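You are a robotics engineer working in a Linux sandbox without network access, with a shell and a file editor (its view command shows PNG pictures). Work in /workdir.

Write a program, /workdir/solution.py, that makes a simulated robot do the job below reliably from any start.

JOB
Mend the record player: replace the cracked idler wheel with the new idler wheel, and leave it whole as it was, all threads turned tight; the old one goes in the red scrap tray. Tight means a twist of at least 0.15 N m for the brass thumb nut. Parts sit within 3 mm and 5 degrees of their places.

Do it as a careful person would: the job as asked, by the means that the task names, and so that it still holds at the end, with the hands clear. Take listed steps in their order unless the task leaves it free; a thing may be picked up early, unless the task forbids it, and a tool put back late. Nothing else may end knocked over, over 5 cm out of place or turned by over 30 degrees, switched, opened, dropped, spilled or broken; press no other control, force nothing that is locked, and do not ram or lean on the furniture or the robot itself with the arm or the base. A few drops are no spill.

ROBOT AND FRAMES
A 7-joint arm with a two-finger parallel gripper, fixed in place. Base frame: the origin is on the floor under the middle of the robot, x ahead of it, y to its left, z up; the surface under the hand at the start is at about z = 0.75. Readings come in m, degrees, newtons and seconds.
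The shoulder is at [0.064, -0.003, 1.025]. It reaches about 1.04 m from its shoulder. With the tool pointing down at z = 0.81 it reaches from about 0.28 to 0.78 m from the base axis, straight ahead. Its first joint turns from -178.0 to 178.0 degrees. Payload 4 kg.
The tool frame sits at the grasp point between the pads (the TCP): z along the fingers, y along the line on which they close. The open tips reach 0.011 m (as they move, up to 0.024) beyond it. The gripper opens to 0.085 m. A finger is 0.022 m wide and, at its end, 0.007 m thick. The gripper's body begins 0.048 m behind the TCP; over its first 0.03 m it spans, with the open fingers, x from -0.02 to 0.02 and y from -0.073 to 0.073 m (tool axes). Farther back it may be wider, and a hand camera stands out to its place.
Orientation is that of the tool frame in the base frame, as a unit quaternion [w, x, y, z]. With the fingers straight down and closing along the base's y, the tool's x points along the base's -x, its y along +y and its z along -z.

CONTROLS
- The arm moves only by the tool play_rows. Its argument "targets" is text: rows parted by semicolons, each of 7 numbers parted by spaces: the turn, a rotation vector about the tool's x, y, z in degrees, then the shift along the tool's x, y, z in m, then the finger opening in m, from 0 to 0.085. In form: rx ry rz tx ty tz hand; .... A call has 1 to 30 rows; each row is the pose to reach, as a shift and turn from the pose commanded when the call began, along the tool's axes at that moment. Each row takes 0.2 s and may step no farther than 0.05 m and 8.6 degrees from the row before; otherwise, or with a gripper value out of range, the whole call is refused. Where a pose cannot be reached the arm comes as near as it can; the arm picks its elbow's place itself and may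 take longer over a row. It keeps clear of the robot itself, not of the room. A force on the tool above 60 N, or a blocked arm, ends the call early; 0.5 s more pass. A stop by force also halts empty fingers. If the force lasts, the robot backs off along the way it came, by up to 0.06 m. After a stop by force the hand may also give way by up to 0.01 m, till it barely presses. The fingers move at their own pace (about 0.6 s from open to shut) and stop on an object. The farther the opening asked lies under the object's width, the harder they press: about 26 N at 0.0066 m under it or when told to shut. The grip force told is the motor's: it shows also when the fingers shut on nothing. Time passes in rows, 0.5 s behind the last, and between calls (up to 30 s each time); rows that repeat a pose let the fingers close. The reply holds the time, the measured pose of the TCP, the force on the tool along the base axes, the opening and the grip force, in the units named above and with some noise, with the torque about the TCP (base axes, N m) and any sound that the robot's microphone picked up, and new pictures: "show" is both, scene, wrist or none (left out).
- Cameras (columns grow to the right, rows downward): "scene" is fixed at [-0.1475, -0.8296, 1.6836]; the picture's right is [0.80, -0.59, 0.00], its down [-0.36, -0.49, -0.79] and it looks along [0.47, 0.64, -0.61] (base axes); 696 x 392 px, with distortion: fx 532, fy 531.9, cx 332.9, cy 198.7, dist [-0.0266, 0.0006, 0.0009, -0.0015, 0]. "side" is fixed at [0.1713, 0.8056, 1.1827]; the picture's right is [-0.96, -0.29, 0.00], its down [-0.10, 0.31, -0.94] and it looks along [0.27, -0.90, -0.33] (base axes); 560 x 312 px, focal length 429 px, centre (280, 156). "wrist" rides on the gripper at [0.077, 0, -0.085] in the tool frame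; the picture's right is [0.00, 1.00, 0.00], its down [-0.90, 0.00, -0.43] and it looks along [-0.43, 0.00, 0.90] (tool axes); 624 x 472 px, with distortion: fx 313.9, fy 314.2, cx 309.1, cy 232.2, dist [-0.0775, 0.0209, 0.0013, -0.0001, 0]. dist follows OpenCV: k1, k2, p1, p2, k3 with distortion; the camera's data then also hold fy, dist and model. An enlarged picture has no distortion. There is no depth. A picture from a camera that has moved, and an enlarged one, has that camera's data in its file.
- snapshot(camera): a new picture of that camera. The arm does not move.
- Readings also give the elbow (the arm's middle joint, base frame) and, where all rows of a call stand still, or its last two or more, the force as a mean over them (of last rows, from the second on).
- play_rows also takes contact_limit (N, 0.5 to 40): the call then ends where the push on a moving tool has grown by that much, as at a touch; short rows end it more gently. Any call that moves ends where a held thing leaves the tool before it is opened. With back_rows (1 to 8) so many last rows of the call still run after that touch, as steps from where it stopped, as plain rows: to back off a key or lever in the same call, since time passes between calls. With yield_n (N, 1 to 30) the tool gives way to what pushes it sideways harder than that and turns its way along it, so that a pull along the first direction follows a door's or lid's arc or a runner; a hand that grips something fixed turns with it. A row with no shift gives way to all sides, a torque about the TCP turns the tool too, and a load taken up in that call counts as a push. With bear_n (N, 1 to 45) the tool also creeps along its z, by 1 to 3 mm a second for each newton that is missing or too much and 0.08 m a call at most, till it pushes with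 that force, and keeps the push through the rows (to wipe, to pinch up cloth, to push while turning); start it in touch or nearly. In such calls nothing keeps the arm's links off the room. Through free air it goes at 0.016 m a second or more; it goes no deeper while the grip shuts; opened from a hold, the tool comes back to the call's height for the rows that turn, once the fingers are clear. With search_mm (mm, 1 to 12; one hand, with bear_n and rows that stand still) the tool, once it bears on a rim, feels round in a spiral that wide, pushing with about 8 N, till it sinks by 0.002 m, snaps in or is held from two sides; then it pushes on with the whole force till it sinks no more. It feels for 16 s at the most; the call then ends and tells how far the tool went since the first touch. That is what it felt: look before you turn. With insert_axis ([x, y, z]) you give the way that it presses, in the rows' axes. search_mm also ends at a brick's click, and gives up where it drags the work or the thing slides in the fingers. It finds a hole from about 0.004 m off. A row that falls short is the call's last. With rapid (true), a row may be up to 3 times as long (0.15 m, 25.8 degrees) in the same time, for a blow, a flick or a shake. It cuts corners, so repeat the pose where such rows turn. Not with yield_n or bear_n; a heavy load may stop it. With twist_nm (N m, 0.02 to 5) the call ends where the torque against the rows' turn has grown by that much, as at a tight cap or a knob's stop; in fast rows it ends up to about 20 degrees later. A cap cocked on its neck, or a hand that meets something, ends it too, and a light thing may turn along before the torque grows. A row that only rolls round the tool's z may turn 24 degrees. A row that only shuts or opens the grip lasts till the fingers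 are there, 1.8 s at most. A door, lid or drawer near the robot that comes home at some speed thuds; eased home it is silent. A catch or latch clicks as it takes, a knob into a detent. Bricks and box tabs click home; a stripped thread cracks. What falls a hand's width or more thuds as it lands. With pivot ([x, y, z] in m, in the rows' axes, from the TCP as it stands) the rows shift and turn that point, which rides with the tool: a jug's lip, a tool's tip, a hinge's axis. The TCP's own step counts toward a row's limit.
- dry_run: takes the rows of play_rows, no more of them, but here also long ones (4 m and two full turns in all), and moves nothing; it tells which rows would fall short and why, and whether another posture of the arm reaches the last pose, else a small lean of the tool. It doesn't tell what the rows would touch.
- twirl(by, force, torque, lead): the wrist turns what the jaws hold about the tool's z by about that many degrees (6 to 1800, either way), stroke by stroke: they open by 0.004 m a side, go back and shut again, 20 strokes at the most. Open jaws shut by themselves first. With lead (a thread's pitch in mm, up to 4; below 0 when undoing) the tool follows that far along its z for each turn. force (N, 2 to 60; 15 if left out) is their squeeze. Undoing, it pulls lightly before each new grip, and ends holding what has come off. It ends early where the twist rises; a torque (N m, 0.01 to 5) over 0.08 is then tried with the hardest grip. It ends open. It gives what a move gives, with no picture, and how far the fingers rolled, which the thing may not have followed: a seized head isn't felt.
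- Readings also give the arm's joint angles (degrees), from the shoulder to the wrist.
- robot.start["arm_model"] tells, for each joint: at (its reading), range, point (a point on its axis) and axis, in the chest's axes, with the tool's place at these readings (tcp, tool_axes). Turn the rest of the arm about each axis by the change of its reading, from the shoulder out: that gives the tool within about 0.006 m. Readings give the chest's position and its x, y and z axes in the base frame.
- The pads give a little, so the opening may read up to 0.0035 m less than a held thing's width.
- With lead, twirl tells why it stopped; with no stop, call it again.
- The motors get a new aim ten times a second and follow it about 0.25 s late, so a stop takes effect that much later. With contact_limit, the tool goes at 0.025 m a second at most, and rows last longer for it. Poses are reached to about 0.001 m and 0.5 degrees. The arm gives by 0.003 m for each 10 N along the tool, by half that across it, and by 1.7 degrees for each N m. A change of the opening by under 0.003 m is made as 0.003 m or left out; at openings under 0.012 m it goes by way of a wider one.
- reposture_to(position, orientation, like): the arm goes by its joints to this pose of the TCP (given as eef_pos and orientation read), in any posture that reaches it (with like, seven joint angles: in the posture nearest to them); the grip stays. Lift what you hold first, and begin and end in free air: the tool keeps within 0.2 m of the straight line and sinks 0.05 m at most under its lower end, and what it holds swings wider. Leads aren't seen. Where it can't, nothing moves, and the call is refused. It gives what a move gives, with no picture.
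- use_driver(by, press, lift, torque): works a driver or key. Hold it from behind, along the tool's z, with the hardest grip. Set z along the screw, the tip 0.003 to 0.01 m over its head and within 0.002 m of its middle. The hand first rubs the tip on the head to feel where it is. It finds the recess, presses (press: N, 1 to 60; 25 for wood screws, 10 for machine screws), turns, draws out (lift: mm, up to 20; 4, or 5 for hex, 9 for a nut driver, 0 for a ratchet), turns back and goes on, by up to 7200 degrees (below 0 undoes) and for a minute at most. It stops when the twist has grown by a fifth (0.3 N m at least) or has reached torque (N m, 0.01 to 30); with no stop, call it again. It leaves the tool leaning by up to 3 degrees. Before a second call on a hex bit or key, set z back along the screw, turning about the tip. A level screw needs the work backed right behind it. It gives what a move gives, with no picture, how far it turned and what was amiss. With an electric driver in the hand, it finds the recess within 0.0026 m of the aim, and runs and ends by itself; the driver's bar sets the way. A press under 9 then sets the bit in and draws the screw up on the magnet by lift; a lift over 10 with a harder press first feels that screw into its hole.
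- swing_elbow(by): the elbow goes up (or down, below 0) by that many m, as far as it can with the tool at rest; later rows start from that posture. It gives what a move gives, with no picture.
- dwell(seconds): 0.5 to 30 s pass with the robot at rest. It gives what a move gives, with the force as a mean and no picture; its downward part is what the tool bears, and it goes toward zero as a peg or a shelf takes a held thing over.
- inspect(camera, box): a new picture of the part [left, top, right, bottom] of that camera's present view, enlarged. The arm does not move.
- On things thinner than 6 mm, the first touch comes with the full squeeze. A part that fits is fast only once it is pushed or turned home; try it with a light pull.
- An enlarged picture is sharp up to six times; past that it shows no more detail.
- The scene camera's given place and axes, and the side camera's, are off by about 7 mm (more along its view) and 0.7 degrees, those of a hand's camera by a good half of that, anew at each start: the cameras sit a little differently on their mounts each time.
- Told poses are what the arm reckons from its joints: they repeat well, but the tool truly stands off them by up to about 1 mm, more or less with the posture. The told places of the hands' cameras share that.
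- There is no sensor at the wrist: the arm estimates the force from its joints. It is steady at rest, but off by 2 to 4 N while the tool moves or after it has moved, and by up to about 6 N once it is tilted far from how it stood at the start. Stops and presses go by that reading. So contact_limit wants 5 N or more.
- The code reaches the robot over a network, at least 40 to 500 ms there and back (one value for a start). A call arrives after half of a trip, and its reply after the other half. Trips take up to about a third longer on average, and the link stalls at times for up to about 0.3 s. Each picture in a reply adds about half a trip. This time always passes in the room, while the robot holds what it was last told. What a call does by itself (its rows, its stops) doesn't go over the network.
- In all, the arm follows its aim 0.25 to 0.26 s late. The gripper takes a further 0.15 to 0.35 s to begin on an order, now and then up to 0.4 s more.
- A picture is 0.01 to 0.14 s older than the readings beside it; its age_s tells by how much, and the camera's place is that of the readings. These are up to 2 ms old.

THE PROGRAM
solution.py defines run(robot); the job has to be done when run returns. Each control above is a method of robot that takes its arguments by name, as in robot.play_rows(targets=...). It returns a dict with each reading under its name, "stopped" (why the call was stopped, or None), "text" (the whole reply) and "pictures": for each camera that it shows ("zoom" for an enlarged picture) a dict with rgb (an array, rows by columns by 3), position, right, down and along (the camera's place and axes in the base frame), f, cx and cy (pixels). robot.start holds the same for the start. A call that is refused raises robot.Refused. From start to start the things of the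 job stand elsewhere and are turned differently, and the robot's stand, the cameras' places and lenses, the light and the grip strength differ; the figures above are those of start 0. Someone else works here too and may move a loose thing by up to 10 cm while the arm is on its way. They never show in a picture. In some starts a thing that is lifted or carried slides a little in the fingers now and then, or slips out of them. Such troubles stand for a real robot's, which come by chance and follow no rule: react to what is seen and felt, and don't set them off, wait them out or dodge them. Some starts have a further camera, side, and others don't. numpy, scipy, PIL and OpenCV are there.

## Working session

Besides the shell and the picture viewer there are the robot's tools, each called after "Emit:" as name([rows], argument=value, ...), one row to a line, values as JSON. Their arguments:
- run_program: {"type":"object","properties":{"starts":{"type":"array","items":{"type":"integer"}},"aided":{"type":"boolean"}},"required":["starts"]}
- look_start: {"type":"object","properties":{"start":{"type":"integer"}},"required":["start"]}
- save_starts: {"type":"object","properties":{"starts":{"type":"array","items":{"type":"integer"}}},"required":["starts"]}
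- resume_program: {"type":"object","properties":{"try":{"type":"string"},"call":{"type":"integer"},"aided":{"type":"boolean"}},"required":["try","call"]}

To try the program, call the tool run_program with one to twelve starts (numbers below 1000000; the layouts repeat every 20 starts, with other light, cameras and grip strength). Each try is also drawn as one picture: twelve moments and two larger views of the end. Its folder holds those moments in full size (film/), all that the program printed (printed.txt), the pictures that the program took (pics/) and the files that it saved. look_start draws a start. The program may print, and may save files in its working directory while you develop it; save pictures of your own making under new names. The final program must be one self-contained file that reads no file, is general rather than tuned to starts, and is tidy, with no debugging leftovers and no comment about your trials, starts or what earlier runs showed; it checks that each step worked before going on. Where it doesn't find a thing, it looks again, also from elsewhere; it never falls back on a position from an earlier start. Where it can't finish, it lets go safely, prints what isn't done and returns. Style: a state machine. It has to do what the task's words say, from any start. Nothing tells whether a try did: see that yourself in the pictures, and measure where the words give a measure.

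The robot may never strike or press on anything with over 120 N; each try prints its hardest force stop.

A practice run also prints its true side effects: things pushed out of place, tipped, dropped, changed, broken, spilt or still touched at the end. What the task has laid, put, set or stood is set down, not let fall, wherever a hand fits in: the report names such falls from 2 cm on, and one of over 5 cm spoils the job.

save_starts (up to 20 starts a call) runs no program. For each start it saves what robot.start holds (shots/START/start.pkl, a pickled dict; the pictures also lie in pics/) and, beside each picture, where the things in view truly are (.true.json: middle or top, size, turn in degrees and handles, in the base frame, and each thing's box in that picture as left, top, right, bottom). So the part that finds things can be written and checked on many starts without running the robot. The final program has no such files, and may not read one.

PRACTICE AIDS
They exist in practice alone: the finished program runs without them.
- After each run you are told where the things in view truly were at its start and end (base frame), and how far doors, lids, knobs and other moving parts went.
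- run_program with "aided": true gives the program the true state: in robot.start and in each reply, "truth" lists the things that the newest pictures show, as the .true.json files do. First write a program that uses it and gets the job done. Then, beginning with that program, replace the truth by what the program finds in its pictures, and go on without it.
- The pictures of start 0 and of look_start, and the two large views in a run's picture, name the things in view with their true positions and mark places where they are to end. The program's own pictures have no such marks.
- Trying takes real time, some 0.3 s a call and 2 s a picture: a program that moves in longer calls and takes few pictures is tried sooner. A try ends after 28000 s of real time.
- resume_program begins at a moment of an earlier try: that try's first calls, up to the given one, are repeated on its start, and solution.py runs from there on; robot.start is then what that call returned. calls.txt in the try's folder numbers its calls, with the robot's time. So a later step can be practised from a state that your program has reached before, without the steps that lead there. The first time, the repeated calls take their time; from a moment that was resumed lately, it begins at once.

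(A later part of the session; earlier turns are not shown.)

```bash
cd /workdir; ls; wc -l src/*.py; cat build.sh; cat ed.py; cat src/a_model.py
```

```text
anom.py
build.sh
cal.py
cal2.py
cal3.py
cal4.py
cal_0.pkl
cal_1.pkl
cal_3.pkl
cal_6.pkl
chk.py
e1.py
e2.py
e3.py
e4.py
e5.py
e6.py
e7.py
ed.py
fix0.npy
geo.py
lf.py
lg.sh
lib0.py
mkmulti.py
mkres.py
mont.py
off.py
old.py
p1.py
p2.py
p3.py
p4.py
p5.py
p6.py
p7.py
p8.py
pics
prog.py
q1.py
q2.py
q3.py
q4.out
q4.py
q5.out
q5.py
q6.out
q6.py
q7.py
q8.py
q9.py
reg.py
runs
sh.py
shots
solution.py
src
src_v1
src_v2
src_v3
start0
t1.py
t2.py
t3.py
t4.py
t5.py
t6.py
t7.py
top.py
tr.py
u1.py
u10.py
u2.py
u3.py
u4.py
u5.py
u6.py
u7.py
u8.out
u8.py
u9.py
v
vis0.py
   188 src/a_model.py
   345 src/b_vision.py
   228 src/c_arm.py
   173 src/d_bench.py
   318 src/e_worker.py
   208 src/f_job.py
    96 src/z_dev.py
    30 src/z_drop.py
    11 src/z_exp.py
    19 src/z_multi.py
    19 src/z_res.py
    25 src/z_slip.py
  1660 total
#!/bin/bash
# build.sh [dev]  -> solution.py ; always also prog.py (no dev part) for offline import
cd /workdir
python - "$@" <<'P'
import sys,glob
parts=[open(f).read().strip('\n') for f in sorted(glob.glob('src/[a-y]_*.py'))]
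text='\n\n\n'.join(parts)+'\n'
open('prog.py','w').write(text)
for extra in sys.argv[1:]:
    if extra=='none': sys.exit()
    text+='\n\n'+open(f'src/z_{extra}.py').read()
open('solution.py','w').write(text)
P
def sub(f,a,b,n=1):
    s=open(f).read(); assert s.count(a)>=1,(f,a); open(f,'w').write(s.replace(a,b) if n==0 else s.replace(a,b,n))
def cut(f,a,b,new=''):
    "replace from the start of a up to (not including) b"
    s=open(f).read(); i=s.index(a); j=s.index(b,i+1) if b else len(s); open(f,'w').write(s[:i]+new+s[j:])
A,B,C,D,E,F=['src/%s.py'%x for x in('a_model','b_vision','c_arm','d_bench','e_worker','f_job')]
Z='src/z_dev.py'
"""Mends the record player by replacing its cracked idler wheel.

A state machine takes off the thumb nut, the platter and the keeper cap, swaps the wheel and puts
everything back. Parts are found and measured by their circular edges in the hand camera, which is
first calibrated on the platter. Lengths are in metres, angles in degrees unless said otherwise.
"""
from collections import Counter, namedtuple
from copy import copy
from enum import Enum

import cv2
import numpy as np
from scipy.spatial.transform import Rotation

UP = np.array([0.0, 0.0, 1.0])
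FINGERS_DOWN = np.diag([-1.0, 1.0, -1.0])
ROUGH_TABLE = 0.75

# ---------------------------------------------------------------------------------------------
# The things of the job
# ---------------------------------------------------------------------------------------------

# The outline of a cylinder about (x, y) in a part's frame, or a circular edge if its top is its
# bottom. Contrast: 1 brighter inside, -1 darker inside, 0 either.
Ring = namedtuple('Ring', 'radius top bottom contrast x y', defaults=(0.0, 0.0))

# A round part, with its origin in the middle of its top. It is gripped across "width" with the
# fingertips "depth" under its top. A hand that leans toward the robot reaches farther and keeps its
# camera off the leaflet behind the player. A small part also has the rings of its underside;
# the wheels are alike on both faces.
Part = namedtuple('Part', 'name rings radius height width depth opening lean underside', defaults=(0, None))

NUT_BODY = (Ring(0.0122, 0, 0, 0), Ring(0.0125, -0.001, -0.012, 0))
CAP_BODY = (Ring(0.0078, -0.0004, -0.0004, 0), Ring(0.0079, -0.0004, -0.0122, 0))
NUT = Part('thumb nut', (*NUT_BODY, Ring(0.0032, 0, 0, 0)), 0.013, 0.012, 0.026, 0.010, 0.042,
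           underside=(*NUT_BODY, Ring(0.0041, 0, 0, 0)))
CAP = Part('keeper cap', CAP_BODY, 0.008, 0.0125, 0.016, 0.010, 0.034,
           underside=(*CAP_BODY, Ring(0.0037, 0, 0, 0)))
PLATTER = Part('platter', (Ring(0.0807, -0.014, -0.014, -1), Ring(0.0189, -0.0008, -0.014, 1)),
               0.085, 0.042, 0.038, 0.012, 0.058)
OLD_WHEEL = Part('cracked idler wheel', (Ring(0.0175, 0, 0, 0), Ring(0.0249, -0.0007, -0.0085, 0)),
                 0.025, 0.009, 0.050, 0.008, 0.066, lean=8)
NEW_WHEEL = Part('new idler wheel', (Ring(0.0175, 0, 0, 1), Ring(0.0249, -0.0007, -0.0085, 0)),
                 0.025, 0.009, 0.050, 0.008, 0.066, lean=8)

# The player's frame lies on the deck under the spindle, x toward the tone arm, y to the back.
DECK_HEIGHT = 0.070
BODY_MIDDLE, BODY_HALF = (0.045, -0.006), (0.150, 0.115)
SPINDLE, SPINDLE_TOP = (0.0, 0.0), 0.060
POST, POST_TOP = (0.0351, -0.0425), 0.024
MOTOR, MOTOR_TOP = (0.0502, -0.0166), 0.0146
KNOBS, KNOB_TOP = ((0.123, -0.086), (0.161, -0.086)), 0.014
ARM_MIDDLE, ARM_HALF, ARM_TOP = (0.158, 0.015), (0.014, 0.072), 0.046
COLLAR = Ring(0.011, 0.008, 0.0, -1)
DECK_RINGS = (COLLAR, Ring(0.011, 0.001, 0.0, -1, *MOTOR))
PLATTER_RINGS = [ring._replace(top=ring.top + 0.047, bottom=ring.bottom + 0.047) for ring in PLATTER.rings]
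REGRIP_SPOT = (-0.047, 0.0)
RESTS = {NUT: (0.106, 0.045), CAP: (0.098, -0.025)}

# Where each part's top lies in the player's frame when it is fitted.
SEATS = {NEW_WHEEL: (*POST, 0.0148), OLD_WHEEL: (*POST, 0.0148), CAP: (*POST, 0.0273),
         PLATTER: (*SPINDLE, 0.047), NUT: (*SPINDLE, 0.059)}
PIN_TOPS = {NEW_WHEEL: POST_TOP, OLD_WHEEL: POST_TOP, CAP: POST_TOP, PLATTER: SPINDLE_TOP, NUT: SPINDLE_TOP}
THREAD_PITCH, THREAD_LENGTH = 0.001, 0.006
TIGHTENING_TWIST = 0.3
CAP_PUSHES = (16.0, 26.0)

TRAY_HALF, TRAY_RIM, TRAY_FLOOR = (0.065, 0.055), 0.028, 0.004


class Setback(Exception):
    """A step did not work and may be tried again."""


# ---------------------------------------------------------------------------------------------
# Geometry
# ---------------------------------------------------------------------------------------------

def wrap(angle):
    return (angle + 180.0) % 360.0 - 180.0


def unit(vector):
    return vector / np.linalg.norm(vector, axis=-1, keepdims=True)


def apart(a, b):
    """The level distance between two points."""
    return float(np.hypot(a[0] - b[0], a[1] - b[1]))


def bearing(vector):
    return float(np.degrees(np.arctan2(vector[1], vector[0])))


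def level_ray(angle):
    return np.array([np.cos(np.radians(angle)), np.sin(np.radians(angle)), 0.0])


def turn(axis, angle):
    return Rotation.from_rotvec(np.asarray(axis) * np.radians(angle)).as_matrix()


def tip_over(axis):
    """The least rotation that takes the vertical to the given axis."""
    hinge = np.cross(UP, axis)
    sine = np.linalg.norm(hinge)
    return turn(hinge / sine if sine > 1e-9 else (1, 0, 0), np.degrees(np.arctan2(sine, axis[2])))


class Pose:
    """A place p and a rotation R."""

    def __init__(self, p, R=np.eye(3)):
        self.p, self.R = np.array(p, float), R

    def __matmul__(self, other):
        return Pose(self.p + self.R @ other.p, self.R @ other.R)

    def inverse(self):
        return Pose(-self.R.T @ self.p, self.R.T)

    def outward(self, points):
        return np.asarray(points) @ self.R.T + self.p

    def inward(self, points):
        return (np.asarray(points) - self.p) @ self.R

    def shifted(self, shift):
        return Pose(self.p + shift, self.R)

    def nudged(self, change):
        """This pose after a shift and a rotation vector (radians) along its own axes."""
        return self @ Pose(change[:3], Rotation.from_rotvec(change[3:6]).as_matrix())

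    @property
    def axis(self):
        return self.R[:, 2]

    @property
    def tilt(self):
        return float(np.degrees(np.arccos(np.clip(self.R[2, 2], -1, 1))))


def flipped(part, pose):
    """The pose with the part's two faces exchanged."""
    return pose @ Pose(-part.height * UP, turn((1, 0, 0), 180))


def middle_of(part, pose):
    return pose.outward(-0.5 * part.height * UP)


def lowest_of(part, pose):
    """The height of a part's lowest point."""
    x, y, z = pose.axis
    return middle_of(part, pose)[2] - 0.5 * part.height * abs(z) - part.radius * np.hypot(x, y)


def is_toppled(part, pose):
    return part is not PLATTER and pose.tilt > 15


class Block:
    """An obstacle: a rectangle widened by a radius, up to the height of its frame."""

    def __init__(self, frame, half=(0.0, 0.0), radius=0.0):
        self.frame, self.half, self.radius = frame, np.array(half), radius
        self.top = frame.p[2]

    def distance(self, points):
        """The level distance of points from the outline, negative inside it."""
        beyond = np.abs(self.frame.inward(points)[..., :2]) - self.half
        inside = np.minimum(beyond.max(-1), 0.0)
        return np.linalg.norm(np.maximum(beyond, 0.0), axis=-1) + inside - self.radius


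def robust_solve(residuals, x, spread, scale, steps=4):
    """Gauss-Newton steps that discount residuals over scale; x is expected within spread of 0."""
    for _ in range(steps):
        r = residuals(x)
        jacobian = np.stack([(residuals(x + d) - r) / 1e-6 for d in 1e-6 * np.eye(len(x))], 1)
        weight = (0.0007 * (1.0 + (r / scale) ** 2)) ** -2.0
        normal = jacobian.T @ (weight[:, None] * jacobian) + np.diag(spread ** -2.0)
        x = x - np.linalg.solve(normal, jacobian.T @ (weight * r) + x / spread ** 2)
    return x
```

```bash
cd /workdir; cat src/b_vision.py
```

```text
# ---------------------------------------------------------------------------------------------
# Vision
# ---------------------------------------------------------------------------------------------

RING_POINTS = 72
RING_RAYS = np.array([level_ray(a) for a in np.arange(RING_POINTS) * 360.0 / RING_POINTS])

# How far a fit may stray from its first guess: along x, y, z, then about them (radians).
LYING_FLAT = np.array([0.01, 0.01, 0.0003, 1e-5, 1e-5, 1e-5])
ANY_HEIGHT = np.array([0.01, 0.01, 0.02, 1e-5, 1e-5, 1e-5])
ON_A_PIN = np.array([0.0001, 0.001, 0.02, 1e-5, 1e-5, 1e-5])
ANY_TILT = np.array([0.01, 0.01, 0.02, 0.3, 0.3, 1e-5])
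IN_THE_HAND = np.array([0.005, 0.0005, 0.005, 0.01, 0.2, 1e-5])
SLID = np.array([0.001, 0.0005, 0.005, 1e-5, 1e-5, 1e-5])
UNMOVED = np.array([1e-5, 0.0005, 1e-5, 1e-5, 1e-5, 1e-5])
TURNED = np.array([0.01, 0.01, 0.0003, 1e-5, 1e-5, 0.1])
ON_ITS_SIDE = np.array([0.0003, 0.01, 0.01, 0.3, 0.03, 1e-5])

# The ways in which a part is looked for.
UPRIGHT = [np.eye(3)]
TILTED = [turn(level_ray(way), angle) for angle in (18, 34) for way in range(0, 360, 45)]
TOPPLED = TILTED + [turn(level_ray(way), angle) for angle, by in ((50, 24), (70, 20), (90, 12))
                    for way in range(0, 360, by)]
FINELY_TOPPLED = [turn(level_ray(way), angle) for angle in range(12, 112, 11)
                  for way in np.linspace(0, 360, int(34 * np.sin(np.radians(angle))), endpoint=False)]
TURNS = {PLATTER: TILTED, NUT: TOPPLED, CAP: TOPPLED, OLD_WHEEL: FINELY_TOPPLED, NEW_WHEEL: FINELY_TOPPLED}

Match = namedtuple('Match', 'pose support')


def told_camera(picture):
    u, _, vt = np.linalg.svd(np.array([picture[k] for k in ('right', 'down', 'along')], float).T)
    return Pose(picture['position'], u @ vt)


class View:
    """A picture with the pose of its camera and, for the hand camera, that of the tool."""

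    def __init__(self, picture, camera, tool=None):
        self.rgb = picture['rgb'].astype(np.float32)
        self.camera, self.tool = camera, tool
        self.focal = np.array([picture['f'], picture.get('fy', picture['f'])])
        self.centre = np.array([picture['cx'], picture['cy']])
        self.distortion = picture.get('dist', np.zeros(5))

    def project(self, points):
        q = self.camera.inward(points)
        x, y = np.moveaxis(np.clip(q[..., :2] / np.maximum(q[..., 2:], 1e-3), -2, 2), -1, 0)
        k1, k2, p1, p2, k3 = self.distortion
        r2 = x * x + y * y
        gain = 1 + r2 * (k1 + r2 * (k2 + r2 * k3))
        return self.centre + self.focal * np.stack([
            x * gain + 2 * p1 * x * y + p2 * (r2 + 2 * x * x),
            y * gain + 2 * p2 * x * y + p1 * (r2 + 2 * y * y)], -1)

    def at_height(self, point, height):
        """The point at that height on the same line of sight."""
        sight = point - self.camera.p
        return self.camera.p + sight * (height - self.camera.p[2]) / sight[2]

    def pixel(self, point):
        """The size of a pixel at that point."""
        return max(self.camera.inward(point)[2], 0.05) / self.focal[0]

    def colours(self, points):
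        """The colours seen at a 2-D array of points, NaN outside the picture."""
        uv = self.project(points).astype(np.float32)
        return cv2.remap(self.rgb, uv[..., 0], uv[..., 1], cv2.INTER_LINEAR,
                         borderValue=(np.nan,) * 3)

    def softened(self, point, size):
        """This view without detail that is smaller than size at that point."""
        view = copy(self)
        view.rgb = cv2.GaussianBlur(self.rgb, (0, 0), max(0.1, 0.35 * size / self.pixel(point)))
        return view

    def colour_round(self, pose, radius, height=0.0):
        """The median colour on a circle about a part's axis."""
        seen = self.colours(pose.outward(radius * RING_RAYS + height * UP)[None])[0]
        seen = seen[np.isfinite(seen[:, 0])]
        return np.median(seen, 0) + 1.0 if len(seen) else np.ones(3)


def level_grid(centre, reach, step):
    ticks = np.arange(-reach, reach, step)
    return np.stack(np.broadcast_arrays(centre[0] + ticks, centre[1] + ticks[:, None], centre[2]), -1)


def outline(ring, eye):
    """Points on a ring as an eye above it sees it, and the directions across it, in its part's frame."""
    middle = np.array([ring.x, ring.y, 0.0])
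    facing = RING_RAYS @ (eye - middle) > ring.radius
    corners = middle + ring.radius * RING_RAYS + np.where(facing, ring.bottom, ring.top)[:, None] * UP
    corners = np.vstack([corners, corners[:1]])
    seen = np.cross(np.diff(corners, axis=0, prepend=corners[:1]), unit(eye - middle))
    along = np.cumsum(np.linalg.norm(seen, axis=1))
    marks = np.linspace(0, along[-1], RING_POINTS, endpoint=False)
    points = np.stack([np.interp(marks, along, column) for column in corners.T], 1)
    return points, unit(np.cross(np.roll(points, -1, 0) - np.roll(points, 1, 0), eye - points))


def trace(view, ring, pose, band):
    """Points of a ring, each with the plane of sight through the strongest edge within band of it."""
    eye = pose.inward(view.camera.p)
    points, across = outline(ring, eye)
    pixel = view.pixel(pose.p)
    step = max(0.5 * pixel, band / 24)
    count = int(max(band, 2 * pixel) / step)
    offsets = step * np.arange(-count - 3, count + 4)
    profiles = view.colours(pose.outward(points[:, None] + offsets[:, None] * across[:, None]))
    in_view = np.isfinite(profiles).all((1, 2))
    change = 6.0 * np.gradient(cv2.GaussianBlur(np.nan_to_num(profiles), (0, 1), 1.5), axis=1)
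    strength = np.linalg.norm(change, axis=2) / 3 ** 0.5
    if ring.contrast:
        strength *= ring.contrast * change.sum(2) < 0
    peak = strength[:, 3:-3].argmax(1) + 3
    before, at, after = (strength[np.arange(RING_POINTS), peak + k] for k in (-1, 0, 1))
    between = 0.5 * (before - after) / np.minimum(before - 2 * at + after, -1e-6)
    found = in_view & (at > 5.0) & (at >= before) & (at >= after)
    sights = unit(points + (offsets[peak] + step * between)[:, None] * across - eye)
    normals = across - sights * np.sum(across * sights, 1, keepdims=True)
    return points[found], normals[found] @ pose.R.T @ view.camera.R


def misfit(camera, points, normals):
    """How far points lie off their traced edges, for a camera pose in the part's frame."""
    return np.sum(camera.inward(points) * normals, 1)


def support(view, rings, pose):
    """The share of the rings that shows where this pose puts it; a circle seen edge on hardly counts."""
    camera, shares = pose.inverse() @ view.camera, []
    for ring in rings:
        tolerance = max(np.clip(0.045 * ring.radius, 0.0004, 0.0006), 0.6 * view.pixel(pose.p))
        errors = misfit(camera, *trace(view, ring, pose, 2.5 * tolerance))
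        shares.append(np.sum(np.abs(errors) < tolerance) / RING_POINTS)
    openness = abs(unit(camera.p)[2]) + 0.01
    return np.average(shares, weights=[1.0 if ring.top > ring.bottom else openness for ring in rings])


def fit_rings(view, rings, guess, spread, slack=0.002):
    """Lays a part's rings onto the edges within about slack of a guessed pose."""
    change = np.zeros(6)
    for share in (1.0, 0.6, 0.3, 0.15):
        pose = guess.nudged(change)
        bands = [max(0.0007, min(share * slack * (1 + 25 * ring.radius), 0.5 * ring.radius))
                 for ring in rings]
        edges = [trace(view, ring, pose, band) for ring, band in zip(rings, bands)]
        points, normals = (np.concatenate(column) for column in zip(*edges))
        change = robust_solve(lambda x: misfit(guess.nudged(x).inverse() @ view.camera, points, normals),
                              change, spread, 0.5 * max(max(bands), view.pixel(pose.p)))
    pose = guess.nudged(change)
    return Match(pose, support(view, rings, pose))


def best_of(matches):
    return max(matches, key=lambda match: match.support)


def plainest(free, constrained):
    """The first of some constrained fits that does about as well as a free one, which else counts less.

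    Small parts need this: their size in the picture tells their distance poorly.
    """
    doubted = Match(free.pose, 0.75 * free.support)
    return next((match for match in constrained if match.support > doubted.support), doubted)


def face_on(view, part, pose):
    """The pose, flipped if need be so that the camera sees its top."""
    return pose if (view.camera.p - middle_of(part, pose)) @ pose.axis > 0 else flipped(part, pose)


def shows_underside(view, part, pose):
    """Whether the face at this pose has the wide bore of the part's underside."""
    bore = part.underside[2]
    wide = support(view, [bore], pose)
    if part.rings[2:]:
        return wide > max(0.45, support(view, part.rings[2:], pose))
    inside, outside = (view.colour_round(pose, share * bore.radius).mean() for share in (0.5, 1.5))
    return wide > 0.65 or inside < 0.7 * outside


def edge_template(rings, pose, centre, eye, step):
    """The rings' edges, cast from the eye to the level of a centre, as a picture of doubled angles."""
    sights = pose.outward(np.array([outline(ring, pose.inward(eye))[0] for ring in rings])) - eye
    cast = (eye - centre + sights * (centre[2] - eye[2]) / sights[..., 2:]) @ [1, 1j, 0] / step
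    angles = -np.exp(2j * np.angle(np.roll(cast, -1, 1) - np.roll(cast, 1, 1))).ravel()
    x, y = (np.exp(-0.6 * (np.arange(-16, 17)[:, None] - of(cast).ravel()) ** 2) for of in (np.real, np.imag))
    template = (y * angles) @ x.T / np.maximum(y @ x.T, 2.0)
    return template / np.abs(template).sum()


def likely_poses(view, rings, centres, reach, count, turns=UPRIGHT):
    """The likeliest poses of some rings, turned in one of these ways, within level reach of the centres."""
    step = max(ring.radius for ring in rings) / 10
    anchor = 0.5 * (rings[-1].top + rings[-1].bottom) * UP
    half = reach / np.ceil(reach / (60 * step))
    tiles = np.concatenate([level_grid(centre + anchor + (half, half, 0), reach, 2 * half).reshape(-1, 3)
                            for centre in centres])
    found, view = [], view.softened(centres[0], step)
    for tile in tiles:
        grid = level_grid(tile, half + 16 * step, step)
        plan = view.colours(grid)
        seen = cv2.erode(np.isfinite(plan[..., 0]).astype(np.uint8), np.ones((7, 7)))
        plan = cv2.GaussianBlur(np.nan_to_num(plan), (0, 0), 0.7)
        grain = ((np.gradient(plan, axis=1) + 1j * np.gradient(plan, axis=0)) ** 2).sum(2)
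        grain *= seen / (np.abs(grain) + 40.0)
        for R in [R for R in turns if R[:, 2] @ (view.camera.p - tile) > 0 and seen.any()]:
            pose = Pose(tile - R @ anchor, R)
            template = edge_template(rings, pose, tile, view.camera.p, step)
            score = sum(cv2.filter2D(np.float32(of(grain)), -1, np.float32(of(template)),
                                     borderType=cv2.BORDER_CONSTANT) for of in (np.real, np.imag))
            peaks = (score >= cv2.dilate(score, np.ones((7, 7)))) & (score > 0.15)
            found += [(s, p, pose.shifted(p - tile)) for s, p in zip(score[peaks], grid[peaks])]
    best, points, axes = [], np.empty((0, 3)), np.empty((0, 3))
    for _, point, pose in sorted(found, key=lambda entry: -entry[0]):
        if not np.any((np.linalg.norm(points - point, axis=1) < 4 * step) & (axes @ pose.axis > 0.9)):
            best, points, axes = best + [pose], np.vstack([points, point]), np.vstack([axes, pose.axis])
        if len(best) == count:
            break
    return best


def warmth(colour):
    return (colour[0] - colour[2]) / (colour[0] + colour[2])


def has_its_colours(view, part, pose, grey):
    """Whether the colours at a pose are the part's; grey is how the camera sees the table."""
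    def at(radius, height=0.0):
        return view.colour_round(pose, radius, height) / grey

    pose = face_on(view, part, pose)
    if part is PLATTER:
        mat, hub = at(0.05, -0.014), at(0.016)
        return mat.mean() < 0.7 * hub.mean() and mat[0] > mat[1]
    if part is NEW_WHEEL:
        return at(0.021).mean() < min(0.6, 0.8 * at(0.011).mean())
    if part is OLD_WHEEL:
        tyre = at(0.021)
        return warmth(tyre) > max(0.15, warmth(at(0.013)) + 0.08) and tyre[1] > 0.6 * tyre[0]
    toward = unit(pose.inward(view.camera.p) * [1, 1, 0])
    wall = view.colour_round(pose @ Pose(toward * part.radius), 0.002, -0.5 * part.height) / grey
    both = np.stack([at(0.6 * part.radius), wall], 1)
    _, green, blue = both / both[0]
    if part is NUT:
        return any((green > 1.2 * blue) & (green > 0.62) & (warmth(both) > 0.2)) or both[:, 0].min() > 1.15
    return both.mean(0).max() > 0.65 and warmth(both).min() < 0.15 and green.min() > 0.82


def is_red(colours):
    red, green, blue = np.moveaxis(np.nan_to_num(colours), -1, 0)
    return (red > 1.45 * green + 10) & (red > 1.35 * blue + 10) & (green < 1.25 * blue + 8)


def is_teal(colours):
    red, green, blue = np.moveaxis(np.nan_to_num(colours), -1, 0)
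    return (green > 1.2 * red + 4) & (blue > 1.05 * red + 4)


def player_frame(view, origin):
    """The player's frame at this origin, turned to match the rim of its teal case."""
    rim = np.array([(x, y) for a in np.linspace(-0.9, 0.9, 20) for s in (-1, 1) for x, y in ((a, s), (s, a))])
    case = np.concatenate([np.c_[BODY_MIDDLE + rim * np.subtract(BODY_HALF, inset), np.full(len(rim), -0.004)]
                           for inset in np.arange(-0.002, 0.011, 0.002)])
    frames = [Pose(origin, turn(UP, angle)) for angle in range(360)]
    teal = is_teal(view.colours(np.array([frame.outward(case) for frame in frames])))
    best = np.convolve(np.tile(teal.mean(1), 3), [1, 2, 3, 2, 1], 'same')[360:720].argmax()
    return Match(frames[best], teal[best].reshape(-1, len(rim)).any(0).mean())


def find_player(view, rings, centre, reach):
    """The player's frame, found by the first of its rings; centre lies at the deck's height."""
    for guess in likely_poses(view, rings[:1], [np.array(centre)], reach, 6):
        ring = fit_rings(view, rings[:1], guess, ANY_HEIGHT)
        frame = player_frame(view, view.at_height(ring.pose.p, centre[2]))
        if ring.support > 0.4 and frame.support > 0.4:
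            return frame.pose
    return None


def calibrate(views, mount, platter):
    """The camera's mount and the platter's pose that explain all views best, and the mean misfit."""
    traced = []
    for view in views:
        for guess in likely_poses(view, PLATTER.rings, [platter.p], 0.03, 1, [platter.R]):
            pose = fit_rings(view, PLATTER.rings, guess, ANY_TILT, 0.003).pose
            traced += [(view.tool, trace(view, ring, pose, 0.001)) for ring in PLATTER.rings]
    if len(traced) < len(views) * len(PLATTER.rings):
        raise Setback('the platter is missing from a picture')

    def residuals(x):
        frame = platter.shifted(x[6:]).inverse()
        return np.concatenate([misfit(frame @ tool @ mount.nudged(x[:6]), *edges) for tool, edges in traced])

    x, spread = np.zeros(9), np.array([0.002] * 3 + [0.003] * 3 + [0.02] * 3)
    for scale in (0.02, 0.003, 0.0005):
        x = robust_solve(residuals, x, spread, scale)
    return mount.nudged(x[:6]), platter.shifted(x[6:]), np.median(np.abs(residuals(x)))


def tray_is_at(view, tray):
    """Whether the half of the tray's rim that lies toward the camera is where this pose puts it."""
    square = RING_RAYS[:, :2] / np.abs(RING_RAYS[:, :2]).max(1, keepdims=True)
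    square = square[RING_RAYS @ tray.inward(view.camera.p) > 0]
    inside, outside = (np.c_[square * np.add(TRAY_HALF, by), np.full(len(square), TRAY_RIM - TRAY_FLOOR)]
                       for by in (-0.010, 0.016))
    red = is_red(view.colours(tray.outward(np.array([inside, outside]))))
    return red[0].mean() > 0.7 and red[1].mean() < 0.3


def find_tray(view, centre, reach):
    """The frame of the red tray's floor, if the whole tray shows; centre lies on the table."""
    step = 0.002
    grid = level_grid(centre + 0.8 * TRAY_RIM * UP, reach, step)
    red = cv2.morphologyEx(is_red(view.colours(grid)).astype(np.uint8), cv2.MORPH_CLOSE, np.ones((5, 5)))
    for outline in cv2.findContours(red, cv2.RETR_EXTERNAL, cv2.CHAIN_APPROX_SIMPLE)[0]:
        middle, size, angle = cv2.minAreaRect(outline)
        if np.abs(np.sort(size)[::-1] * step / 2 - TRAY_HALF).max() < 0.009:
            x, y = grid[0, 0, :2] + step * np.array(middle)
            return Pose((x, y, centre[2] + TRAY_FLOOR), turn(UP, angle + 90 * (size[0] < size[1])))
    return None


def table_grey(view, player):
    """The colour of the table top round the player."""
    grid = level_grid(player.outward((*BODY_MIDDLE, -DECK_HEIGHT)), 0.3, 0.005)
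    gap = Block(player @ Pose((*BODY_MIDDLE, 0)), BODY_HALF).distance(grid)
    seen = view.colours(grid)[(gap > 0.04) & (gap < 0.13)]
    seen = seen[np.isfinite(seen[:, 0])]
    plain = seen[(np.ptp(seen, axis=1) < 0.25 * seen.max(1)) & (seen.mean(1) > 70)]
    return np.median(plain if len(plain) else seen, 0)


def bare_table(view, grid, grey):
    """Which points of a level grid show plain table top."""
    plan = np.nan_to_num(view.colours(grid)) / grey
    brightness = plan.mean(2)
    tint = np.ptp(cv2.GaussianBlur(plan, (0, 0), 1.0), axis=2) / (brightness + 0.01)
    smooth = np.log(cv2.GaussianBlur(brightness, (0, 0), 0.8) + 0.05)
    edge = np.hypot(*np.gradient(smooth))
    return (brightness > 0.55) & (brightness < 1.4) & (tint < 0.13) & (edge < 0.04)
```

```bash
cd /workdir; cat src/c_arm.py src/d_bench.py
```

```text
# ---------------------------------------------------------------------------------------------
# The arm and its hand camera
# ---------------------------------------------------------------------------------------------

FULL_OPENING = 0.085
GIVE = 0.0005


def tip_reach(opening):
    """How far the fingertips stand out beyond the tool point."""
    return np.sqrt(0.0575 ** 2 - (opening / 2 - 0.0055) ** 2) - 0.033


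def hand_points(opening):
    """Points on the fingers, the body, the camera and its line of sight, in the tool's frame."""
    side, tip = opening / 2, tip_reach(opening)
    sections = [(0.011, side, tip), (0.011, side + 0.007, tip), (0.011, side + 0.012, tip - 0.012),
                (0.014, side + 0.018, tip - 0.035), (0.019, side + 0.030, tip - 0.050),
                (0.020, 0.073, -0.048)]
    fingers = [(a * x, b * y, z) for x, y, z in sections for a in (-1, 0, 1) for b in (-1, 1)]
    camera = [(x, y, -0.065) for x in (0.06, 0.11) for y in (-0.025, 0.0, 0.025)]
    return np.array(fingers + camera + [(0.025, 0.0, -0.005), (0.045, 0.0, -0.035)])


def tool_pose(point, yaw, axis=UP):
    """The tool at a point, its fingers pointing against axis."""
    return Pose(point, tip_over(axis) @ turn(UP, yaw) @ FINGERS_DOWN)


def usual_hold(part, lean):
    """The tool's pose in the frame of a gripped part, whose x points to the camera's side."""
    R = turn((0, 1, 0), -lean) @ turn(UP, 180) @ FINGERS_DOWN
    depth = part.depth - 0.011 * abs(np.sin(np.radians(lean)))
    return Pose(-depth * UP - tip_reach(part.width) * R[:, 2], R)


def lean_of(hold):
    return float(np.degrees(np.arctan2(hold.axis[0], -hold.axis[2])))


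def grip_frame(part, pose):
    """The frame in which a part is gripped: a toppled one as if it stood, with x the way its top points."""
    if not is_toppled(part, pose):
        return Pose(pose.p, tip_over(pose.axis) if pose.tilt > 3 else np.eye(3))
    top = 0.5 * part.height - 0.002 * np.sin(np.radians(pose.tilt))
    return Pose(middle_of(part, pose) + top * UP, turn(UP, bearing(pose.axis)))


def yaw_of(tool):
    return bearing(-(tip_over(-tool.axis).T @ tool.R)[:, 0])


class Arm:
    """Moves the tool, watches the grip and takes the hand camera's pictures."""

    def __init__(self, robot):
        self.robot = robot
        self.opening = FULL_OPENING
        self.held = None
        self.sounds = ''
        self.note(robot.start)
        model = robot.start['arm_model']
        joints = np.array(model['point']) + robot.start['chest position']
        self.shoulder = np.array([*joints[0, :2], joints[1, 2]])
        self.span = np.linalg.norm(joints[3] - joints[1]) + np.linalg.norm(joints[5] - joints[3])
        self.hand_length = np.linalg.norm(joints[5] - self.pose.p)
        picture = robot.start['pictures']['wrist']
        self.told_mount = self.mount = self.pose.inverse() @ told_camera(picture)
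        self.lens = View(picture, self.mount)

    def note(self, reply):
        w, x, y, z = reply['orientation']
        self.pose = Pose(reply['eef_pos'], Rotation.from_quat([x, y, z, w]).as_matrix())
        self.reply = reply
        self.sounds += str(reply.get('heard', ''))
        return reply

    @property
    def pace(self):
        return 0.016 if self.held else 0.03

    def azimuth(self, point):
        return bearing(point - self.shoulder)

    def roll(self, tool):
        """The wrist's roll for a tool pose: 0 with the camera on the side away from the robot."""
        return wrap(yaw_of(tool) - self.azimuth(tool.p) + 180.0)

    def facing(self, point, roll):
        return tool_pose(point, self.azimuth(point) + roll - 180.0)

    def reaches(self, tool):
        wrist = tool.p - self.hand_length * tool.axis
        return 0.27 < np.linalg.norm(wrist - self.shoulder) < self.span - 0.012

    def within_reach(self, tool):
        """The pose, leaned toward the robot as far as it takes to reach it."""
        hinge = level_ray(self.azimuth(tool.p) - 90.0)
        leaned = (Pose(tool.p, turn(hinge, lean) @ tool.R) for lean in range(0, 45))
        return next((pose for pose in leaned if self.reaches(pose)), tool)

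    def play(self, poses, origin=None, **options):
        """Runs rows through the poses and raises a setback if the held part is gone."""
        origin = (origin or self.pose).inverse()
        rows = []
        for pose in poses:
            step = origin @ pose
            numbers = (*Rotation.from_matrix(step.R).as_rotvec(degrees=True), *step.p, self.opening)
            rows.append(' '.join(f'{n:.5f}' for n in numbers))
        self.note(self.robot.play_rows(targets=';'.join(rows), **options))
        stopped = self.reply['stopped'] or ''
        if self.held and ('left the tool' in stopped or self.reply['finger_gap'] < 0.6 * self.held.width):
            lost, self.held = self.held, None
            raise Setback(f'the {lost.name} left the fingers')
        return stopped

    def grips(self, part):
        return abs(self.reply['finger_gap'] - part.width) < 0.0025

    def set_opening(self, opening):
        self.opening = opening
        self.play([self.pose])

    def route(self, goal):
        """Poses along the straight line to a goal that keep the wrist off its stops."""
        start, wrist = self.pose, self.reply['joint angles'][6]
        roll = wrist + wrap(self.roll(start) - wrist)
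        rolling = self.roll(goal) - roll if abs(wrap(self.roll(goal) - roll)) > 15 else wrap(self.roll(goal) - roll)
        swing = wrap(self.azimuth(goal.p) - self.azimuth(start.p)) + rolling
        angle = abs(swing) + np.degrees(np.linalg.norm(goal.axis - start.axis))
        count = int(max(np.linalg.norm(goal.p - start.p) / self.pace, angle / 7.5)) + 1
        return [tool_pose(start.p + s * (goal.p - start.p), yaw_of(start) + s * swing,
                          -unit(start.axis + s * (goal.axis - start.axis)))
                for s in np.linspace(0, 1, count + 1)]

    def follow(self, route):
        """Moves through free air along a route that may have steps in its height."""
        poses = []
        for last, pose in zip([self.pose] + route, route):
            shift, swing = last.inward(pose.p), Rotation.from_matrix(last.R.T @ pose.R).as_rotvec()
            count = int(max(np.linalg.norm(shift) / (1.2 * self.pace), np.linalg.norm(swing) / np.radians(8.3))) + 1
            poses += [last.nudged(np.r_[shift, swing] * (k + 1) / count) for k in range(count)]
        poses += route[-1:]
        for first in range(0, len(poses), 22):
            stopped = self.play(poses[first:first + 22], poses[first - 1] if first else None)
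            if stopped:
                raise Setback(f'a move ended early: {stopped}')

    def move(self, goal):
        self.follow(self.route(goal)[1:])

    def rise_to(self, height):
        if self.pose.p[2] < height:
            self.move(self.within_reach(Pose((*self.pose.p[:2], height), self.pose.R)))

    def shift(self, way, **options):
        """Moves by a short way from the commanded pose, which differs from the read one in contact."""
        count = int(np.linalg.norm(way) / 0.02) + 1
        return self.play([self.pose.shifted(way * (k + 1) / count) for k in range(count)], **options)

    def feel(self, way, limit=6.0, expected=None):
        """Moves until something stops the tool and tells whether it did.

        A stop that comes before the expected distance is tested by pressing on a little.
        """
        start, direction, length = self.pose.p, unit(way), np.linalg.norm(way)
        for _ in range(8):
            left = length - (self.pose.p - start) @ direction
            if left < 0.0005 or not self.shift(left * direction, contact_limit=limit):
                return False
            if expected is not None and (self.pose.p - start) @ direction > expected:
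                return True
            before = self.pose.p
            self.shift(0.0015 * direction)
            if (self.pose.p - before) @ direction < 0.0006:
                self.shift(-0.0015 * direction)
                return True
        return True

    def press(self, force, **options):
        self.play([self.pose] * 6, bear_n=force, insert_axis=(-UP @ self.pose.R).tolist(), **options)

    def ease_off(self):
        """Takes all but a light touch off what the tool presses down on."""
        excess = self.reply['ft_force'][2] - 4.0
        if excess > 1.0:
            self.shift(GIVE * excess * UP)

    def comes_away(self):
        """Tries what is gripped with a light pull."""
        start = self.pose.p[2]
        self.shift(0.004 * UP)
        if self.pose.p[2] > start + 0.002:
            return True
        self.shift(-0.004 * UP)
        return False

    def twirl(self, **options):
        self.note(self.robot.twirl(**options))
        self.opening = self.reply['finger_gap']
        return self.reply['stopped'] or ''

    def raise_elbow(self):
        self.note(self.robot.swing_elbow(by=0.3))

    def reposture(self, tool):
        """Goes to a pose high above the table with the elbow up and the wrist in mid range."""
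        x, y, z, w = Rotation.from_matrix(tool.R).as_quat().tolist()
        like = [self.azimuth(tool.p), 20.0, 0.0, 80.0, 0.0, 80.0, self.roll(tool)]
        self.note(self.robot.reposture_to(position=tool.p.tolist(), orientation=[w, x, y, z], like=like))

    def view(self, picture):
        tool = Pose(self.pose.p, told_camera(picture).R @ self.told_mount.R.T)
        return View(picture, tool @ self.mount, tool)

    def look(self):
        return self.view(self.robot.snapshot(camera='wrist')['pictures']['wrist'])

    def zoom(self, point, radius):
        """An enlarged picture of what lies within radius of a point."""
        self.lens.camera = self.pose @ self.mount
        size = np.array(self.lens.rgb.shape[1::-1])
        half = size / 2 * np.clip(2 * radius / self.lens.pixel(point) / size[1], 1 / 6, 1.0)
        middle = np.clip(self.lens.project(point), half, size - half)
        box = [int(n) for n in (*(middle - half), *(middle + half))]
        return self.view(self.robot.inspect(camera='wrist', box=box)['pictures']['zoom'])


# ---------------------------------------------------------------------------------------------
# What is known of the bench
# ---------------------------------------------------------------------------------------------

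CLUTTER_HEIGHT = 0.044
CLEARANCE = 0.012
FINGER_ROOM = 0.007
SURE, FAIR, DOUBTFUL = 0.7, 0.55, 0.42


class Bench:
    """The last known poses of the player, the tray and the parts, and the room between them."""

    def __init__(self):
        self.player = self.tray = self.platter_rest = self.grey = None
        self.places = {}

    @property
    def table(self):
        return self.player.p[2] - DECK_HEIGHT

    def on_player(self, xy, height=0.0):
        return self.player @ Pose((*xy, height))

    def over_player(self, point):
        return Block(self.on_player(BODY_MIDDLE), BODY_HALF).distance(point) < 0

    def move_player(self, player):
        """Notes a new pose of the player, which takes along what lies on it."""
        for part, pose in self.places.items():
            if self.over_player(pose.p):
                self.places[part] = player @ self.player.inverse() @ pose
        self.player = player

    def note(self, part, pose):
        """Notes where a part was seen. The platter on its spindle also tells where the player stands."""
        offset = pose.p - self.seat(part).p
        if part is PLATTER and pose.tilt < 3 and abs(offset[2]) < 0.003 and np.linalg.norm(offset) < 0.02:
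            self.move_player(self.player.shifted(offset * (1, 1, 0)))
        self.places[part] = pose

    def seat(self, part):
        return self.player @ Pose(SEATS[part])

    def rest(self, part):
        """Where a part is set aside."""
        return self.platter_rest if part is PLATTER else self.on_player(RESTS[part], part.height)

    def pin_length(self, part):
        """How far a part has to rise from its seat to come off its pin."""
        return PIN_TOPS[part] - SEATS[part][2] + part.height

    def height_on_pin(self, part):
        """How far a part lies above its seat, or None if it is not on its pin."""
        pose, seat = self.places.get(part), self.seat(part)
        if pose is None or apart(pose.p, seat.p) > 0.002 or pose.tilt > 4:
            return None
        return pose.p[2] - seat.p[2]

    def is_seated(self, part):
        height = self.height_on_pin(part)
        return height is not None and abs(height) < 0.0018

    def in_tray(self, part):
        if part not in self.places or self.tray is None:
            return False
        offset = np.abs(self.tray.inward(self.places[part].p))
        return all(offset < (*np.subtract(TRAY_HALF, part.radius), part.height + 0.006))

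    def landmarks(self):
        """The rings that show where the player stands, in its own frame."""
        return DECK_RINGS if self.height_on_pin(PLATTER) is None else PLATTER_RINGS

    def fit_player(self, view):
        """The player's pose near the last known one. The platter alone does not tell its turn."""
        rings = self.landmarks()
        spread, angles = (TURNED, (0, -4, 4, -8, 8)) if rings is DECK_RINGS else (LYING_FLAT, (0,))
        guesses = [Pose(self.player.p, turn(UP, angle) @ self.player.R) for angle in angles]
        return best_of(fit_rings(view, rings, guess, spread, 0.003) for guess in guesses)

    def blocks(self, but):
        """The obstacles on the table, but for one part."""
        at = self.on_player
        blocks = [Block(at(BODY_MIDDLE), BODY_HALF), Block(at(ARM_MIDDLE, ARM_TOP), ARM_HALF),
                  Block(at(SPINDLE, SPINDLE_TOP), radius=0.003), Block(at(POST, POST_TOP), radius=0.003),
                  Block(at(SPINDLE, COLLAR.top), radius=COLLAR.radius), Block(at(MOTOR, MOTOR_TOP), radius=0.004)]
        blocks += [Block(at(knob, KNOB_TOP), radius=0.012) for knob in KNOBS]
        if self.tray:
            walls = [(side * way * TRAY_HALF, (1 - way) * TRAY_HALF) for way in np.eye(2) for side in (-1, 1)]
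            blocks += [Block(self.tray @ Pose((*middle, TRAY_RIM - TRAY_FLOOR)), half, 0.003)
                       for middle, half in walls]
        for part, pose in self.places.items():
            if part is not but:
                slope = np.sin(np.radians(pose.tilt))
                steps = [(part.width / 2, 0.0), (part.radius, part.rings[0].top)]
                blocks += [Block(Pose(pose.p + (z + slope * r) * UP), radius=r) for r, z in steps]
        return blocks

    def ground(self, part, point):
        """The height of what a part would lie on under a point."""
        return max([self.table] + [block.top for block in self.blocks(part) if block.distance(point) < 0])

    def resting_points(self, view, part, point, height):
        """The points on a line of sight that lie at some height over what may bear a part."""
        points = [(block, view.at_height(point, block.top + height)) for block in self.blocks(part)]
        points = [point for block, point in points if block.distance(point) < 0.002]
        return points + [view.at_height(point, self.table + height)]

    def may_show_at(self, view, part, pose):
        """Whether a part may lie at a pose and, if it is small, is not behind something there."""
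        middle = middle_of(part, pose)
        floor = self.player.p[2] if self.over_player(middle) else self.table
        sight = middle + np.arange(0.002, 0.09, 0.003)[:, None] * unit(view.camera.p - middle)
        hidden = part.underside and any(np.any((block.distance(sight) < 0) & (sight[:, 2] < block.top))
                                        for block in self.blocks(part) if block.radius + block.half[0] > 0.005)
        return -0.006 < middle[2] - 0.5 * part.height - floor < 0.075 and not hidden

    def safe_height(self, tool, opening, part=None, hold=None):
        """The least height at which the tool and a part that it holds pass over everything."""
        points = tool.outward(hand_points(opening))
        margins = np.full(len(points), 0.02)
        if part:
            pose = tool @ hold.inverse()
            points = np.vstack([points, (*pose.p[:2], lowest_of(part, pose))])
            margins = np.append(margins, part.radius + 0.02)
        lifts = [block.top - points[block.distance(points) < margins, 2].min(initial=9.0)
                 for block in self.blocks(part)]
        if not self.over_player(tool.p):
            lifts.append(self.table + CLUTTER_HEIGHT - points[:, 2].min())
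        return tool.p[2] + max(lifts) + CLEARANCE

    def room(self, tool, part):
        """The room that is left round a hand at a part, counted up to FINGER_ROOM."""
        points = tool.outward(np.vstack([hand_points(part.opening), hand_points(part.width)]))
        return min(block.distance(points[points[:, 2] < block.top]).min(initial=FINGER_ROOM)
                   for block in self.blocks(part))

    def plain_fits(self, view, part, pose):
        """Fits of a part near a pose: on its pin, and lying flat or on its side."""
        rings, seat, sight = part.rings[:2], self.seat(part).p, pose.p - view.camera.p
        if apart(pose.p, seat) < 0.005:
            nearest = pose.p + sight * ((seat - pose.p)[:2] @ sight[:2]) / (sight[:2] @ sight[:2])
            yield fit_rings(view, rings, Pose((*seat[:2], nearest[2]), turn(UP, bearing(sight))), ON_A_PIN)
        height, R, spread = part.height, np.eye(3), LYING_FLAT
        if pose.tilt > 50:
            height, R, spread = part.radius, turn(UP, bearing(pose.axis)) @ turn((0, 1, 0), 90), ON_ITS_SIDE
        yield best_of(fit_rings(view, rings, Pose(point, R), spread)
                      for point in self.resting_points(view, part, pose.p, height))

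    def measure(self, view, part, guess):
        """A part's pose near a guess. Seen edge on, it is taken to have toppled away from its pin."""
        match = fit_rings(view, part.rings[:2], face_on(view, part, guess), ANY_TILT)
        if not part.underside:
            return Match(flipped(part, match.pose), match.support) if match.pose.tilt > 100 else match
        pose, support = plainest(match, self.plain_fits(view, part, match.pose))
        if unit(view.camera.p - pose.p) @ pose.axis < 0.3:
            inverted = (pose.p - self.seat(part).p) @ pose.axis < 0
        else:
            inverted = shows_underside(view, part, pose)
        return Match(flipped(part, pose) if inverted else pose, support)

    def sightings(self, view, part, centres, reach, count, expected=()):
        """Matches of a part, the surest first. It is looked for as expected, upright, then otherwise."""
        doubtful = []
        for turns, bonus in (([], 0.1), (UPRIGHT, 0.05), (TURNS[part], 0.0)):
            many = count * (1 + len(turns) // 20)
            guesses = likely_poses(view, part.rings[:2], centres, reach, many, turns) if turns else expected
            matches = [self.measure(view, part, guess) for guess in guesses]
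            matches = [m for m in matches if m.support > DOUBTFUL and self.may_show_at(view, part, m.pose)
                       and has_its_colours(view, part, m.pose, self.grey)]
            yield from sorted((m for m in matches if m.support >= SURE), key=lambda m: -m.support)
            doubtful += [(m.support + bonus, m) for m in matches if m.support < SURE]
        yield from (match for _, match in sorted(doubtful, key=lambda entry: -entry[0]))
```

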